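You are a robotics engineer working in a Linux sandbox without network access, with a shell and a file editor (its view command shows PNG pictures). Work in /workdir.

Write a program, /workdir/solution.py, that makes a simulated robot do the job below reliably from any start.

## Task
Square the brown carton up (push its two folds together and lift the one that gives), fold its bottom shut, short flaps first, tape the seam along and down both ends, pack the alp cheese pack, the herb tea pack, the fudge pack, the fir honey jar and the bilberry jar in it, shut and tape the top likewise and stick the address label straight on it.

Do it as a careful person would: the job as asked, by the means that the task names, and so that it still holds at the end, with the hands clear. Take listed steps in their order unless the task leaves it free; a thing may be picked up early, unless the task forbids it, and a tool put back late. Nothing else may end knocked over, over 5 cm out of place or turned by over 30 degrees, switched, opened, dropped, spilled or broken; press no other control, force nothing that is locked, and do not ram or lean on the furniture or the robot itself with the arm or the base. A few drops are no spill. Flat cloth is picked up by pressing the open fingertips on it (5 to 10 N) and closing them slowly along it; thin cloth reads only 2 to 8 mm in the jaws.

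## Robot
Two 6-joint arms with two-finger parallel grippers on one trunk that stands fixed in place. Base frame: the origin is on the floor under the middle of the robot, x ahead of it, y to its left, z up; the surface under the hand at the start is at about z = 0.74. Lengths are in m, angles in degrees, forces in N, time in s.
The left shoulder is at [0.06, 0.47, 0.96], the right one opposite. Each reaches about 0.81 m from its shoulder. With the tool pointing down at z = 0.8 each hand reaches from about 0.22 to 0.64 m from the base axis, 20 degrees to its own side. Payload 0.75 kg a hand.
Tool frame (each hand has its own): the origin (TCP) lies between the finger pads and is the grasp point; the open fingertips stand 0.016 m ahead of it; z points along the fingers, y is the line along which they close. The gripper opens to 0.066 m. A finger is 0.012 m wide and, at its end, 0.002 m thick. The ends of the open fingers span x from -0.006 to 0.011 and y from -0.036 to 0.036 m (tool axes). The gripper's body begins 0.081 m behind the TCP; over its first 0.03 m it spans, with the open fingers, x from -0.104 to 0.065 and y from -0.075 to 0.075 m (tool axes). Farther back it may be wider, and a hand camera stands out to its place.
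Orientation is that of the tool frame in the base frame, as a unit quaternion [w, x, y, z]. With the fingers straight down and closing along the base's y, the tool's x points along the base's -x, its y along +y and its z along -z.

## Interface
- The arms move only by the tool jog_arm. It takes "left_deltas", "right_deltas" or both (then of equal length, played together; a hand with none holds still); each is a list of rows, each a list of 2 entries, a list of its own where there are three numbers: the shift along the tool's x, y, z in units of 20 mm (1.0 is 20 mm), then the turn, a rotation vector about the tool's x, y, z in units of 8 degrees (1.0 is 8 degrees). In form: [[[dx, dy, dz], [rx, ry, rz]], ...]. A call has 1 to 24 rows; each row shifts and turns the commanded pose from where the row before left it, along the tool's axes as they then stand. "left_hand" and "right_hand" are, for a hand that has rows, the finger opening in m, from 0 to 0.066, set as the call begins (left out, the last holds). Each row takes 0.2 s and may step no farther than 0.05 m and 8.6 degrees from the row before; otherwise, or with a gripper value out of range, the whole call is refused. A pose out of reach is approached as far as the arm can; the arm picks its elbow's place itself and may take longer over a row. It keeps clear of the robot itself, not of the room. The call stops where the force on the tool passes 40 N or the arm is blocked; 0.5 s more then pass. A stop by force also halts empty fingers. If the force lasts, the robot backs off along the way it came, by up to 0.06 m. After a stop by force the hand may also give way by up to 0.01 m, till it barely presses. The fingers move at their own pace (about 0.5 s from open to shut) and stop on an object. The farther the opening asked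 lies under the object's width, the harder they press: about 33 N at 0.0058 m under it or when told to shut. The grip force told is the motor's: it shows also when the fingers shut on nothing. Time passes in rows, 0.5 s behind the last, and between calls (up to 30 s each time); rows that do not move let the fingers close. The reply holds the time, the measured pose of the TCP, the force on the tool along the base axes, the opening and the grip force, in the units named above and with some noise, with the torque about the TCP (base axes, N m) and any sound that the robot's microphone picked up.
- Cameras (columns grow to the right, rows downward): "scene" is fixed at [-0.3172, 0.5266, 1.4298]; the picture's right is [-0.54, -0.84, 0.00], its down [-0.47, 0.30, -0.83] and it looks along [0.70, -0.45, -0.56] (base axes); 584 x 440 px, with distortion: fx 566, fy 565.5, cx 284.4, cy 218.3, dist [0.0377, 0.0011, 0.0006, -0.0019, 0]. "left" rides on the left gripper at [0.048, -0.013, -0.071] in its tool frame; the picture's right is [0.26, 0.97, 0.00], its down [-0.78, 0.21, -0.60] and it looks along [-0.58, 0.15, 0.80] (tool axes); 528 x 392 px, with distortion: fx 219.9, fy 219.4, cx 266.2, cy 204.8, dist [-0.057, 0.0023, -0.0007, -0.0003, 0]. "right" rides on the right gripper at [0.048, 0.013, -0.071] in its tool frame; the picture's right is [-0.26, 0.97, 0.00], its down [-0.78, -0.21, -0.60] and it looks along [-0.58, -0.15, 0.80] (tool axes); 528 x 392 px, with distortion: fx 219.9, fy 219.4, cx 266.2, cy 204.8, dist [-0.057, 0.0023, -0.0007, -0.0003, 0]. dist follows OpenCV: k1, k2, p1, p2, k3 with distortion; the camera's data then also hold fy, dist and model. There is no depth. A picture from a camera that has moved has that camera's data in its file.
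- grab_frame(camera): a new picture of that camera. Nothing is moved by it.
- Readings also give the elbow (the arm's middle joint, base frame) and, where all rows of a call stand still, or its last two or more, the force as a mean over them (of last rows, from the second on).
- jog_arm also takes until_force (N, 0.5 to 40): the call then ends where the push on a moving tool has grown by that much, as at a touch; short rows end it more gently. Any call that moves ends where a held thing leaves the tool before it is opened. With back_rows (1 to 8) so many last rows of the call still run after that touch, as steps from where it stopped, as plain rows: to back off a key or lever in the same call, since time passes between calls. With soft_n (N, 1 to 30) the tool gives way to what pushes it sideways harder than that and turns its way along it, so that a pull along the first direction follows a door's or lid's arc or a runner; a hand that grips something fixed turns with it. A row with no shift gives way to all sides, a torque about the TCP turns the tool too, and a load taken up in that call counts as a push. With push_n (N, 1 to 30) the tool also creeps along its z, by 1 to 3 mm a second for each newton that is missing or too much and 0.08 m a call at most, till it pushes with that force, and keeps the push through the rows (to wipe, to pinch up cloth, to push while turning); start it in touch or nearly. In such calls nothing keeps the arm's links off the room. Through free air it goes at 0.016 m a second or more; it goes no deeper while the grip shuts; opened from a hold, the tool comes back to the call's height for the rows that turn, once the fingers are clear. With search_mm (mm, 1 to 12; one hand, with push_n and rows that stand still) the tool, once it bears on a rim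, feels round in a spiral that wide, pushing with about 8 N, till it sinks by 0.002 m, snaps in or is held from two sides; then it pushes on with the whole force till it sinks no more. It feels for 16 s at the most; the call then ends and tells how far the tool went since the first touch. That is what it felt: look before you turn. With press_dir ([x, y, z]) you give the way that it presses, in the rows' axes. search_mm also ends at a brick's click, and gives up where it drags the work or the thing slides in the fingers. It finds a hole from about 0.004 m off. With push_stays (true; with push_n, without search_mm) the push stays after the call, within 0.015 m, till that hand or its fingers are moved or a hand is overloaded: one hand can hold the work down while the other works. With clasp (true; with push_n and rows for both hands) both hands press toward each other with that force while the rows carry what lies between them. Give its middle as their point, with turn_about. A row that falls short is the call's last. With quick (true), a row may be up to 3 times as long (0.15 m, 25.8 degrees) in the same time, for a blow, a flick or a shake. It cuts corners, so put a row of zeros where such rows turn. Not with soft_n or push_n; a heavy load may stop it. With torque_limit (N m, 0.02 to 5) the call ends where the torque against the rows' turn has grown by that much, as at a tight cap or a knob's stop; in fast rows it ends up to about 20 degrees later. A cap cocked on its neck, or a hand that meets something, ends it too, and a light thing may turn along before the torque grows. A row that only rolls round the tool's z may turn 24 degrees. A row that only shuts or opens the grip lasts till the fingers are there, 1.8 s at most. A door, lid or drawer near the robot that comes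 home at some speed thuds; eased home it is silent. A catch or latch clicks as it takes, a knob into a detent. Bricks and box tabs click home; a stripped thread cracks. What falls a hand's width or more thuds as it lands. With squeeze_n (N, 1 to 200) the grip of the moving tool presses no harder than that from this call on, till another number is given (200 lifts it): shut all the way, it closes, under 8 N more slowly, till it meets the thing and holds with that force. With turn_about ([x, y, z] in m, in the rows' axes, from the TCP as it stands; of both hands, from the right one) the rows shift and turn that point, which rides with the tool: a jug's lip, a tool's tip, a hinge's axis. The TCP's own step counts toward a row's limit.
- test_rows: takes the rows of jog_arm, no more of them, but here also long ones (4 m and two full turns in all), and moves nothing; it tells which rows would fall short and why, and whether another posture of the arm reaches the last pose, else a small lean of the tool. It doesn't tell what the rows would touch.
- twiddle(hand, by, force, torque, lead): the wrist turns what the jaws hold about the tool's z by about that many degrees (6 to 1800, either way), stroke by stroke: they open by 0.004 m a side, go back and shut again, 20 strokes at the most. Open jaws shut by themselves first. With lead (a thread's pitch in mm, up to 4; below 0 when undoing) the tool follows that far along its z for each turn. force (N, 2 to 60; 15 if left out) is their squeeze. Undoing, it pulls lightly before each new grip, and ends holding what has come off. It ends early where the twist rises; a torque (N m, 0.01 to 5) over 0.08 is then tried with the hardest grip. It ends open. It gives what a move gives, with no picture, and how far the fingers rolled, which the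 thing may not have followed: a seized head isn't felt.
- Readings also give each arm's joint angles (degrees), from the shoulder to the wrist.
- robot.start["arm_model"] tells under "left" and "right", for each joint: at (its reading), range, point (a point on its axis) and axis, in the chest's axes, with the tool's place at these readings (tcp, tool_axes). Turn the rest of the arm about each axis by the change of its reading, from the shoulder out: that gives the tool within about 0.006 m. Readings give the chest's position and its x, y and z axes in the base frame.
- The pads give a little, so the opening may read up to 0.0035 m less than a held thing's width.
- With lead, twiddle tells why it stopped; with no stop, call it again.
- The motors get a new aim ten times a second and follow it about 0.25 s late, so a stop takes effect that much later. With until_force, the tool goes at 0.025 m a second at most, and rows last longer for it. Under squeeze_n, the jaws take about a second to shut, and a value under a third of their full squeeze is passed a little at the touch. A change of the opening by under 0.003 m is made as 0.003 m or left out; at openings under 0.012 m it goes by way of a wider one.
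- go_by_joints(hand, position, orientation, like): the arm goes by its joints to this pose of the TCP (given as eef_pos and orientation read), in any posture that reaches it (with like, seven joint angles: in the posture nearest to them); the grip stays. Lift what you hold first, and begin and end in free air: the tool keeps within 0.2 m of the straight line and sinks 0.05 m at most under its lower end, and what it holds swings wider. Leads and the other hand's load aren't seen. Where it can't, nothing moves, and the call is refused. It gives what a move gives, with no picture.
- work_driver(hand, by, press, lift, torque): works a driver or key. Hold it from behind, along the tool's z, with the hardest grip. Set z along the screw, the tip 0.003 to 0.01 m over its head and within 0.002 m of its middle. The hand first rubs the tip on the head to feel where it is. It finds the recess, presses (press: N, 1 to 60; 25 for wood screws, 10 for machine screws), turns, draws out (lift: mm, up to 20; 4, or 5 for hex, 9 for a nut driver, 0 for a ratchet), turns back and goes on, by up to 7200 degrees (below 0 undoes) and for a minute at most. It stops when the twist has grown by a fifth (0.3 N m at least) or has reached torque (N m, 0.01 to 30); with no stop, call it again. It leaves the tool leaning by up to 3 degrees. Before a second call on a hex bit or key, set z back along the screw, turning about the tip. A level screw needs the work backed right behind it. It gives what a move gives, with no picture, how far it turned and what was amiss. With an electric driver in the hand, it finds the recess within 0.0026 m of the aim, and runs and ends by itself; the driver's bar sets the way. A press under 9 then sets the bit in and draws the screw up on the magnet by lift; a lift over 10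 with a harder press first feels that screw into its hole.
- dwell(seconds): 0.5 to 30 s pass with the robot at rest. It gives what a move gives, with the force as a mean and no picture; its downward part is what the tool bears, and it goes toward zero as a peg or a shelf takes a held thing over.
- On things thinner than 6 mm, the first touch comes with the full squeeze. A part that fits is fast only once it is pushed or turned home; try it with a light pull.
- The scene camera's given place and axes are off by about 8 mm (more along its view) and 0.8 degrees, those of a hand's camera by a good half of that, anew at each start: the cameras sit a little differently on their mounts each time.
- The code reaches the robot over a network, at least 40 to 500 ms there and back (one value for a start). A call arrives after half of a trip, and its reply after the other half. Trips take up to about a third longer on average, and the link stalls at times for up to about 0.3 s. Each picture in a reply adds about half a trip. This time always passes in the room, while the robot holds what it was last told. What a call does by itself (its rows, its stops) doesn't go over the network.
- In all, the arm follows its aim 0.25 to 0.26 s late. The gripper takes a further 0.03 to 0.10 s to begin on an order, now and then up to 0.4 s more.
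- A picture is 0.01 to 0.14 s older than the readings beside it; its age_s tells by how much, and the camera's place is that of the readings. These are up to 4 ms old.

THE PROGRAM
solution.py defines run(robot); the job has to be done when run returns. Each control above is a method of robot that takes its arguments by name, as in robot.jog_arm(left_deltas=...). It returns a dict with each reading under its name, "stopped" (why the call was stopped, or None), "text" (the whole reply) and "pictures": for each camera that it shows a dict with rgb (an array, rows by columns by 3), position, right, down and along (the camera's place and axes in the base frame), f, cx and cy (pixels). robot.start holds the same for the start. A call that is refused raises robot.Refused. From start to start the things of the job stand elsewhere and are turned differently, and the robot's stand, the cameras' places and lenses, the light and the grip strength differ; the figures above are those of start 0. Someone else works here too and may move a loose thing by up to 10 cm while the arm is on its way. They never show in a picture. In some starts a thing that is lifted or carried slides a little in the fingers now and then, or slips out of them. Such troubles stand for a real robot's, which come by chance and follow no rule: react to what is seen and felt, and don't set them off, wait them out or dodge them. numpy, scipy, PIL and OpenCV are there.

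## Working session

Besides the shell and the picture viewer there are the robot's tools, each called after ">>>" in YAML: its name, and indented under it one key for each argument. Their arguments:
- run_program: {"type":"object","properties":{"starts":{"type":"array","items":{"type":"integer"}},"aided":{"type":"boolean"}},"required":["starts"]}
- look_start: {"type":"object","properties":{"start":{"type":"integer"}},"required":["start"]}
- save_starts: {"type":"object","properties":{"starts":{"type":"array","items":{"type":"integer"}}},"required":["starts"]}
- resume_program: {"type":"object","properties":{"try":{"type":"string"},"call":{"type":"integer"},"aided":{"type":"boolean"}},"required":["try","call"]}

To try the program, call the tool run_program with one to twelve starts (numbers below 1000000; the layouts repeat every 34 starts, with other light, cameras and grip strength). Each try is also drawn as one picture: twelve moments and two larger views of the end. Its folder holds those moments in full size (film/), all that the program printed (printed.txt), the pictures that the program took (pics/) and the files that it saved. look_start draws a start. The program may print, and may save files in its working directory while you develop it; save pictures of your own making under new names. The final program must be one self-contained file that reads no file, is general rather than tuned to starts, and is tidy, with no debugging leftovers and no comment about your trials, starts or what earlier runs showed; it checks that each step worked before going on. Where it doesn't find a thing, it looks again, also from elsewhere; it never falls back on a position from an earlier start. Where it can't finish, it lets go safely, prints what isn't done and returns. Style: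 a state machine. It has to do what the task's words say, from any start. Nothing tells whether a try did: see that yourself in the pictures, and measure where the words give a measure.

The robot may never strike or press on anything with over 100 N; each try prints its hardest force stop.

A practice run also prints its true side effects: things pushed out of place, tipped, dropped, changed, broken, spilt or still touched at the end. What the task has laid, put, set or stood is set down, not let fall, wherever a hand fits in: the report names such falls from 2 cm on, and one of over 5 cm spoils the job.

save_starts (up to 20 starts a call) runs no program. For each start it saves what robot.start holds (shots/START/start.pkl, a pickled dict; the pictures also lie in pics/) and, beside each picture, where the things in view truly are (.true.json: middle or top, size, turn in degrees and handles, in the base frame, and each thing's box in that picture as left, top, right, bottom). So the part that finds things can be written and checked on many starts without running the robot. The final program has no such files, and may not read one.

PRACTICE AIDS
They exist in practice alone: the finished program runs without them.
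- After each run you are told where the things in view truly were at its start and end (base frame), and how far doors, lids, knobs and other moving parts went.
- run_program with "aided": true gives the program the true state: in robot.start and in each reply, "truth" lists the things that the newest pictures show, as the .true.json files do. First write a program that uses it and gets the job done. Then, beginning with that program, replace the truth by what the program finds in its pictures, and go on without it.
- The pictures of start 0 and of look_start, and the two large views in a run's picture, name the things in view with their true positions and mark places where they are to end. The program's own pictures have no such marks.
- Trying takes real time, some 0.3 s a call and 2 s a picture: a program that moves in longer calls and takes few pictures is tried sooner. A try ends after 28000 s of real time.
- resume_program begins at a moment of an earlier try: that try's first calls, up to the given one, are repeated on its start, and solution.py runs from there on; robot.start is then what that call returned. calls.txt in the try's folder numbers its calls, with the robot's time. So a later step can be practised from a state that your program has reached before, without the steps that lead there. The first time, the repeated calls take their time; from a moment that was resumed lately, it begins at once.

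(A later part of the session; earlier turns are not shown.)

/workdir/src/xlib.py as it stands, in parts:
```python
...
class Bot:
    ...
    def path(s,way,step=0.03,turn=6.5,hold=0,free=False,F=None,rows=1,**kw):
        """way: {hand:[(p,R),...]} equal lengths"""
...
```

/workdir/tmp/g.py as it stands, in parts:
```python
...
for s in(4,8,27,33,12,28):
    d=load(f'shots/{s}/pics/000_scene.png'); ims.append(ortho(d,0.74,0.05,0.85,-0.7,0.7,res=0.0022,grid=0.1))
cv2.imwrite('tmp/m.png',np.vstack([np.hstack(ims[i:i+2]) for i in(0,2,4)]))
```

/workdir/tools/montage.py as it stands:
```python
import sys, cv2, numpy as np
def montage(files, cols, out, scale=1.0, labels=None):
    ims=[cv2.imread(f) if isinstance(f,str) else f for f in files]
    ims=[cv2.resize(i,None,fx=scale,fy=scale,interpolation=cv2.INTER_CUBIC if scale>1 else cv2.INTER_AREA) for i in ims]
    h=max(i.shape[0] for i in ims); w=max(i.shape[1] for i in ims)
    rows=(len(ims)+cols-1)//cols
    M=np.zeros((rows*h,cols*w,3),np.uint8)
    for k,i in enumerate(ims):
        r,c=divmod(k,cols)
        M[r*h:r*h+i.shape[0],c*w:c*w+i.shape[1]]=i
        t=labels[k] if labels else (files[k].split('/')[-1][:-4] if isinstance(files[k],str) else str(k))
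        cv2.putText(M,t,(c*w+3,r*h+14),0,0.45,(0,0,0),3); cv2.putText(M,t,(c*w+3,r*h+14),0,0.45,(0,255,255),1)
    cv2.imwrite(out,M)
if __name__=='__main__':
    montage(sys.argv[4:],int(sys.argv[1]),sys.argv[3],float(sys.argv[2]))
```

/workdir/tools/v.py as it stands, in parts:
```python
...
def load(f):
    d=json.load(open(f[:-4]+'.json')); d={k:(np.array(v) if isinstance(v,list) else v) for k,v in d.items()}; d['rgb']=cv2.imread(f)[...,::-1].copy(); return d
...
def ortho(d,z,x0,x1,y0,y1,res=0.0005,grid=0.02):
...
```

View /workdir/tmp/m.png

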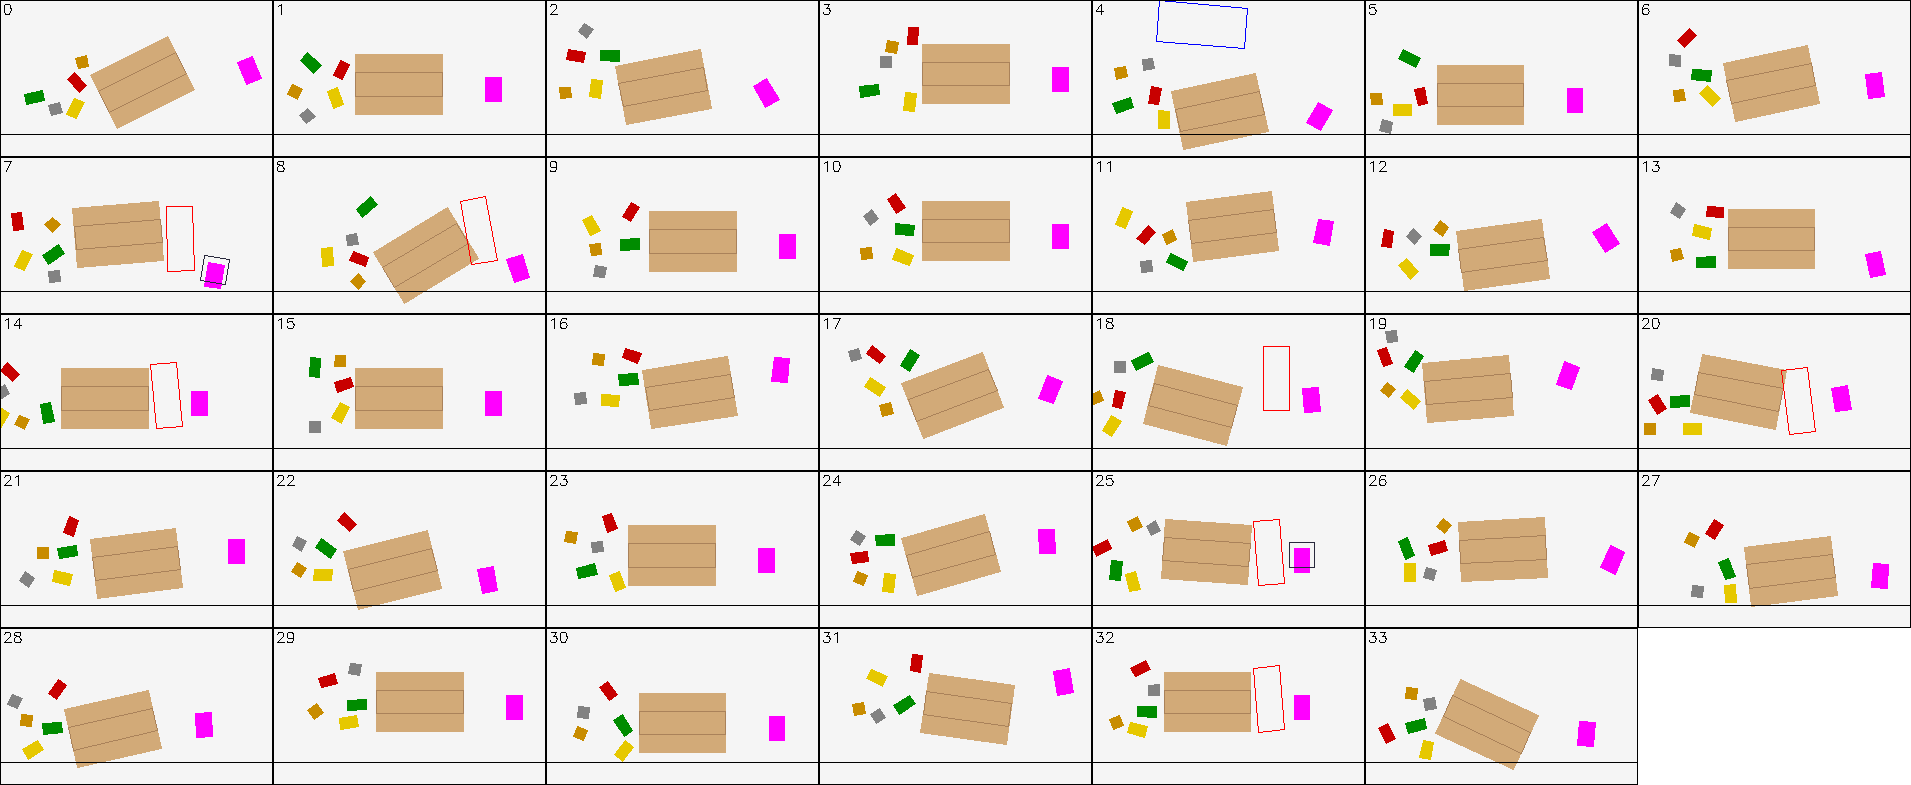

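View /workdir/tmp/m2.png

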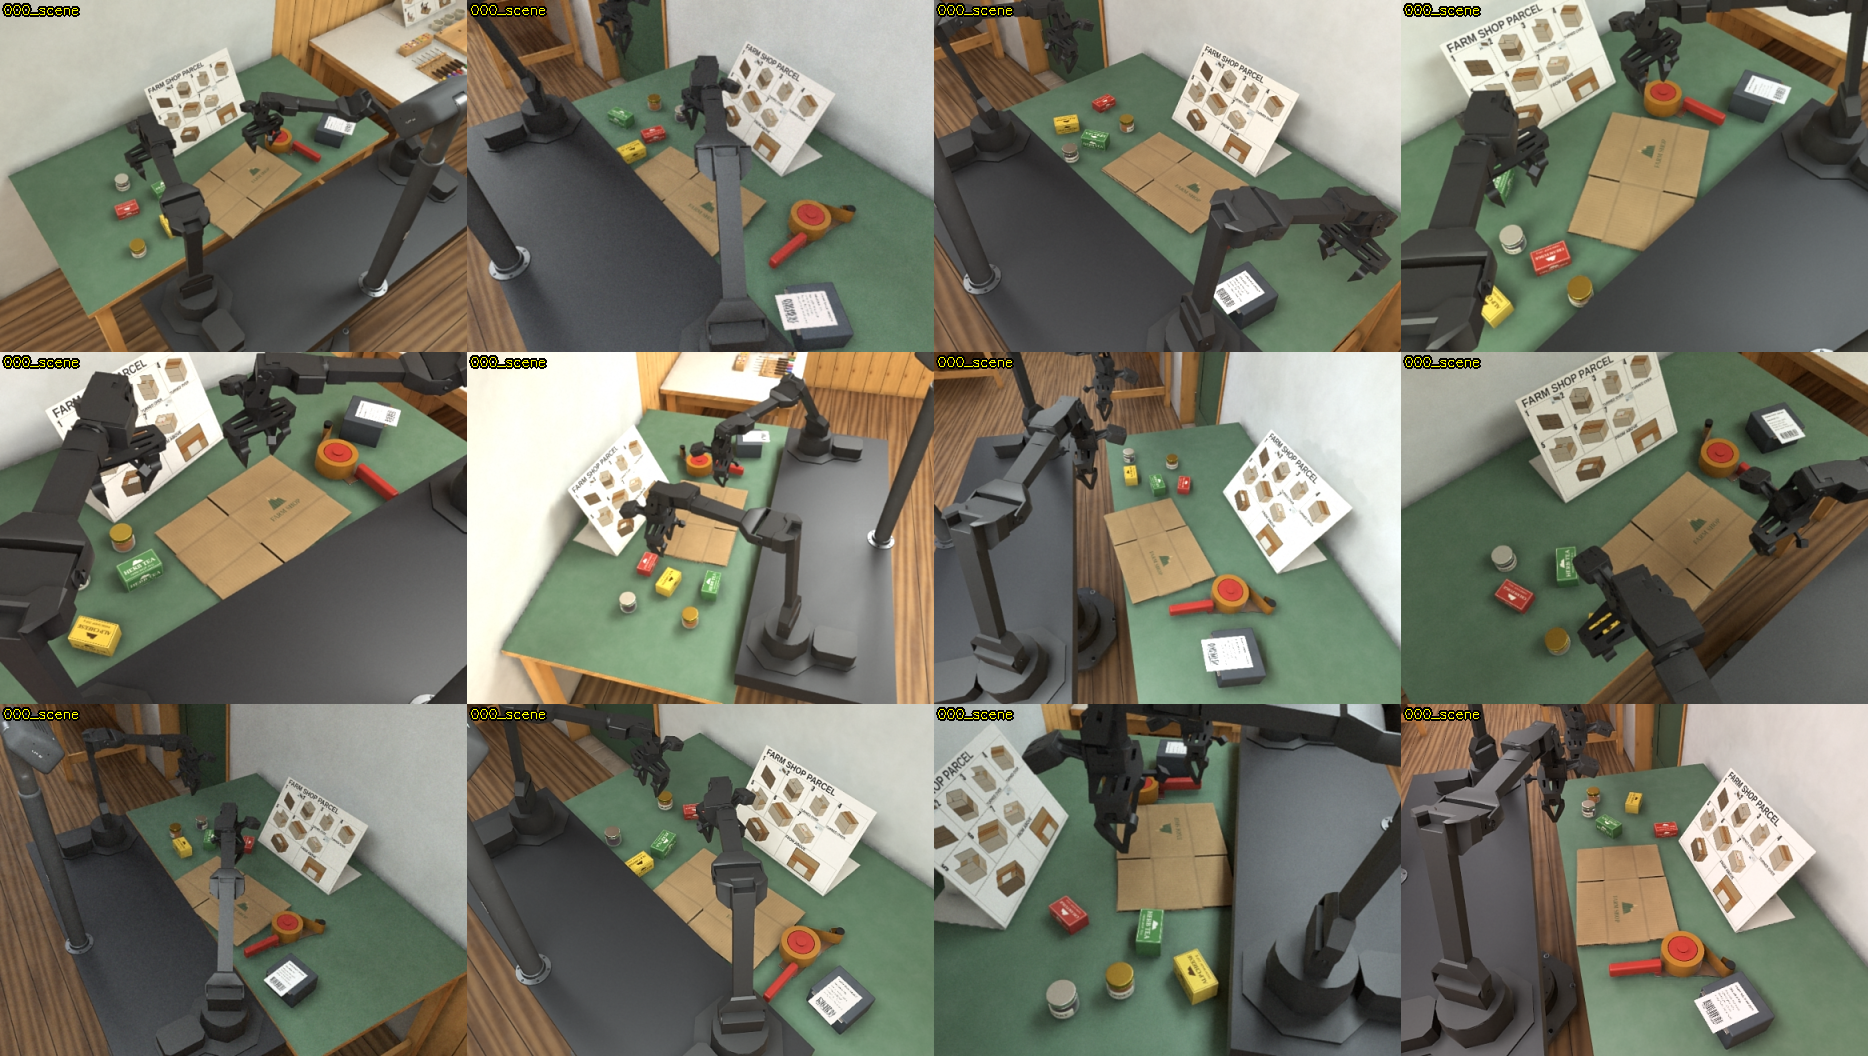

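```bash
cd /workdir; cat tools/v.py; cat tmp/b.py | head -70; cat tmp/c.py | head -40
```

```text
import cv2, json, numpy as np, sys
sys.path.insert(0,'/workdir/tools')
from montage import montage
np.set_printoptions(precision=4, suppress=True, linewidth=200)
def load(f):
    d=json.load(open(f[:-4]+'.json')); d={k:(np.array(v) if isinstance(v,list) else v) for k,v in d.items()}; d['rgb']=cv2.imread(f)[...,::-1].copy(); return d
def K(d): return np.array([[d['f'],0,d['cx']],[0,d['fy'],d['cy']],[0,0,1]])
def Rw(d): return np.column_stack([d['right'],d['down'],d['along']])
def rays(d,px):
    u=cv2.undistortPointsIter(np.array(px,float).reshape(-1,1,2),K(d),d['dist'],None,None,(3,50,1e-9)).reshape(-1,2)
    return np.column_stack([u,np.ones(len(u))])@Rw(d).T
def onz(d,px,z):
    r=rays(d,px); return d['position']+r*((z-d['position'][2])/r[:,2])[:,None]
def proj(d,P):
    c=(np.array(P,float).reshape(-1,3)-d['position'])@Rw(d)
    return cv2.projectPoints(c,np.zeros(3),np.zeros(3),K(d),d['dist'])[0].reshape(-1,2)
def ortho(d,z,x0,x1,y0,y1,res=0.0005,grid=0.02):
    xs=np.arange(x1,x0,-res); ys=np.arange(y1,y0,-res)
    P=np.stack(np.broadcast_arrays(xs[:,None],ys[None,:],z),-1)
    m=proj(d,P).reshape(len(xs),len(ys),2).astype(np.float32)
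    im=cv2.remap(d['rgb'][...,::-1].copy(),m[...,0],m[...,1],cv2.INTER_CUBIC)
    for x in np.arange(np.ceil(x0/grid)*grid,x1,grid):
        r=int(round((x1-x)/res)); im[r:r+1,::4]=255; cv2.putText(im,f'{x:.2f}',(0,r),0,0.4,(0,255,255))
    for y in np.arange(np.ceil(y0/grid)*grid,y1,grid):
        c=int(round((y1-y)/res)); im[::4,c:c+1]=255; cv2.putText(im,f'{y:.2f}',(c,12),0,0.35,(0,255,255))
    return im
def crop(f,x0,y0,x1,y1,s=3,grid=20):
    im=cv2.imread(f) if isinstance(f,str) else f
    im=cv2.resize(im[y0:y1,x0:x1],None,fx=s,fy=s,interpolation=cv2.INTER_CUBIC)
    if grid:
        for x in range(-(-x0//grid)*grid,x1,grid):
            c=int((x-x0+.5)*s); im[::6,c:c+1]=255; cv2.putText(im,str(x),(c,12),0,0.4,(0,255,255))
        for y in range(-(-y0//grid)*grid,y1,grid):
            c=int((y-y0+.5)*s); im[c:c+1,::6]=255; cv2.putText(im,str(y),(0,c),0,0.4,(0,255,255))
    return im
exec(open('src/xlib.py').read())
import sys; sys.path.insert(0,'tools')
from v import *
from scipy.optimize import least_squares
from scipy.ndimage import map_coordinates
TR={1:(0.418,0.085,-90),3:(0.468,-0.015,-90),6:(0.405,0.048,-78)}
def segs(st):
    x,y,yaw=TR[st]; R=Rz(yaw); O=A(x,y,0.74)
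    # u along length (to the right), v across (away from robot)
    S=[]
    for sv in(-1,1):
        S.append((A(-0.115,sv*0.1385,0.005),A(0.045,sv*0.1385,0.011),A(0,sv,0),A(0,sv*0.003,-0.005)))
        S.append((A(0.055,sv*0.1415,0.014),A(0.285,sv*0.1415,0.014),A(0,sv,0),A(0,0,-0.010)))
    S.append((A(-0.12,-0.05,0.007),A(-0.12,0.05,0.007),A(-1,0,0),A(0,0,-0.006)))
    S.append((A(0.29,-0.05,0.014),A(0.29,0.05,0.014),A(1,0,0),A(0,0,-0.007)))
    for sv in(-1,1):
        S.append((A(-0.1175,sv*0.06,0.007),A(-0.1175,sv*0.135,0.007),A(-1,0,0),A(0,0,-0.006)))
        S.append((A(0.2875,sv*0.06,0.014),A(0.2875,sv*0.135,0.014),A(1,0,0),A(0,0,-0.007)))
    P=[];N=[];D=[]
    for a,b,n,dz in S:
        k=int(np.linalg.norm(b-a)/0.005)
        for t in np.linspace(0,1,k): P.append(O+R@(a+(b-a)*t)); N.append(R@n); D.append(R@dz)
    return np.array(P),np.array(N),np.array(D)
def moved(d,x):
    e=dict(d); R=Rot.from_rotvec(x[:3]).as_matrix()
    for k in('right','down','along'): e[k]=R@d[k]
    e['position']=d['position']+x[3:]; return e
def fit(d,st):
    im=cv2.GaussianBlur(d['rgb'].astype(np.float32),(0,0),0.7); s=im.sum(2)+1
    a=(im[...,0]-im[...,1])/s; ok=s>110
    P0,N,D=segs(st); x=np.zeros(6)
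    for it,rad in enumerate((28,20,12,6,4,3)):
        e=moved(d,x); P=P0+D*(((e['position']-P0)*N).sum(1)>0)[:,None]
        T=np.cross(Z,N); u=proj(e,P); t=proj(e,P+T*0.001)-u; t/=np.linalg.norm(t,axis=1)[:,None]; n=np.c_[t[:,1],-t[:,0]]; n*=np.sign(((proj(e,P+N*0.001)-u)*n).sum(1))[:,None]
        ks=np.arange(-rad-3,rad+3.1,0.5); Q=u[:,None]+n[:,None]*ks[None,:,None]
        v=map_coordinates(a,[Q[...,1],Q[...,0]],order=1,cval=np.nan); o=map_coordinates(s,[Q[...,1],Q[...,0]],order=1)>110
        good=(v[:,:-12]>0.03)&(v[:,12:]<-0.03)&o[:,:-12]&o[:,12:]
        g=np.where(good,v[:,5:-7]-v[:,7:-5],-1); g=np.nan_to_num(g,nan=-1); j=g.argmax(1); m=g.max(1)>0.01
        tgt=u+n*ks[6:-6][j][:,None]
        if m.sum()<40: return None
        f=lambda x:np.r_[((proj(moved(d,x),P[m])-tgt[m])*n[m]).sum(1),x[:3]/0.06,x[3:]/(0.01 if it<3 else 0.02)]
        r=least_squares(f,x,loss='cauchy',f_scale=max(rad/6,0.5),x_scale=0.01); x=r.x
    return x,m.sum(),np.median(np.abs(r.fun))
out=[]
for st in (1,3,6):
  L=pickle.load(open(f'runs/006_start{st}/log.pkl','rb'))
  for e in L:
    if e.get('cam') in('left','right'):
        r=fit(e['pic'],st)
        if r is None: continue
        h=e['cam']; p=A(*e['read'][h+'_eef_pos']); R=quatR(e['read'][h+'_orientation'])
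        x=r[0]; dR=Rot.from_rotvec(x[:3]).as_matrix(); tip=e['pic']['position']+x[3:]+dR@(p-e['pic']['position'])-p
        out.append((st,h,q6(e['read'],h),x,r[1],r[2],e['pic']['position'],p,R))
        if st==1: print(st,h[0],q6(e['read'],h).round(0),'rot tool',np.degrees(R.T@x[:3]).round(1),'base',np.degrees(x[:3]).round(1),'cam',(x[3:]*1000).round(0),'tcp',(tip*1000).round(0),r[1],r[2].round(2))
pickle.dump(out,open('tmp/camerr.pkl','wb'))
exec(open('src/xlib.py').read())
from scipy.optimize import least_squares
out=pickle.load(open('tmp/camerr.pkl','rb'))
def grav(h,q):
    p,R,e,w=fk(h,q,True); J=jac(h,q); s=shoulder(h); t=np.zeros(6)
    for m,c,n in((0.8,(s+e)/2,2),(0.7,(e+w)/2,3),(0.75,w+0.1*R[:,2],6)):
        for j in range(n):
            t[j]+=(J[:3,j]+np.cross(J[3:,j],c-p))@A(0,0,-9.81*m)
    return t
for mode in(0,1):
 print('mode',mode)
 for st in(1,3,6):
  for h in('left','right'):
    D=[o for o in out if o[0]==st and o[1]==h and o[4]>120]
    G=[grav(h,o[2]) for o in D]
    def res(x):
        r=[]
        for o,g in zip(D,G):
            q=o[2]; p0,R0=fk(h,q); dq=x[:6].copy()
            if mode: dq[1:5]+=x[12:16]*g[1:5]
            p,R=fk(h,q+dq); c=CAM[h][0]
            dR=R@Rot.from_rotvec(np.radians(x[6:9])).as_matrix()@R0.T; dp=p+R@(c+x[9:12]/1000)-p0-R0@c
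            er=Rot.from_matrix(dR).as_rotvec()-o[3][:3]; ep=dp-o[3][3:]
            r+=[*(np.degrees(er)/0.3),*(ep*1000/1.5)]
        return np.r_[r,x[:6]/5,x[6:9]/0.5,x[9:12]/3,x[12:]/2]
    s=least_squares(res,np.zeros(16),loss='soft_l1'); r=s.fun[:6*len(D)].reshape(-1,6)
    print(st,h[0],len(D),'dq',s.x[:6].round(1),'camr',s.x[6:9].round(1),'camp',s.x[9:12].round(1),'sag',s.x[12:].round(2),'res',(np.median(np.abs(r),0)*1.48*A(.3,.3,.3,1.5,1.5,1.5)).round(2))
```

```bash
cd /workdir; cat > tmp/ort.py <<'EOF'
import sys; sys.path[:0]=['src','tools']
from v import *
ims=[]
for s in range(34):
    d=load(f'shots/{s}/pics/000_scene.png'); im=ortho(d,0.74,0.05,0.85,-0.68,0.66,res=0.0048,grid=9)
    for x,c in((0.2,(0,255,255)),(0.3,(255,255,0)),(0.6,(255,0,255))): r=int((0.85-x)/0.0048); im[r,::3]=c
    cv2.putText(im,str(s),(2,30),0,0.5,(0,0,255)); ims.append(im)
ims.append(ims[0]*0)
cv2.imwrite('tmp/m.png',np.vstack([np.hstack(ims[i:i+7]) for i in range(0,35,7)]))
EOF
python3 tmp/ort.py
```

```text
(no output)
```

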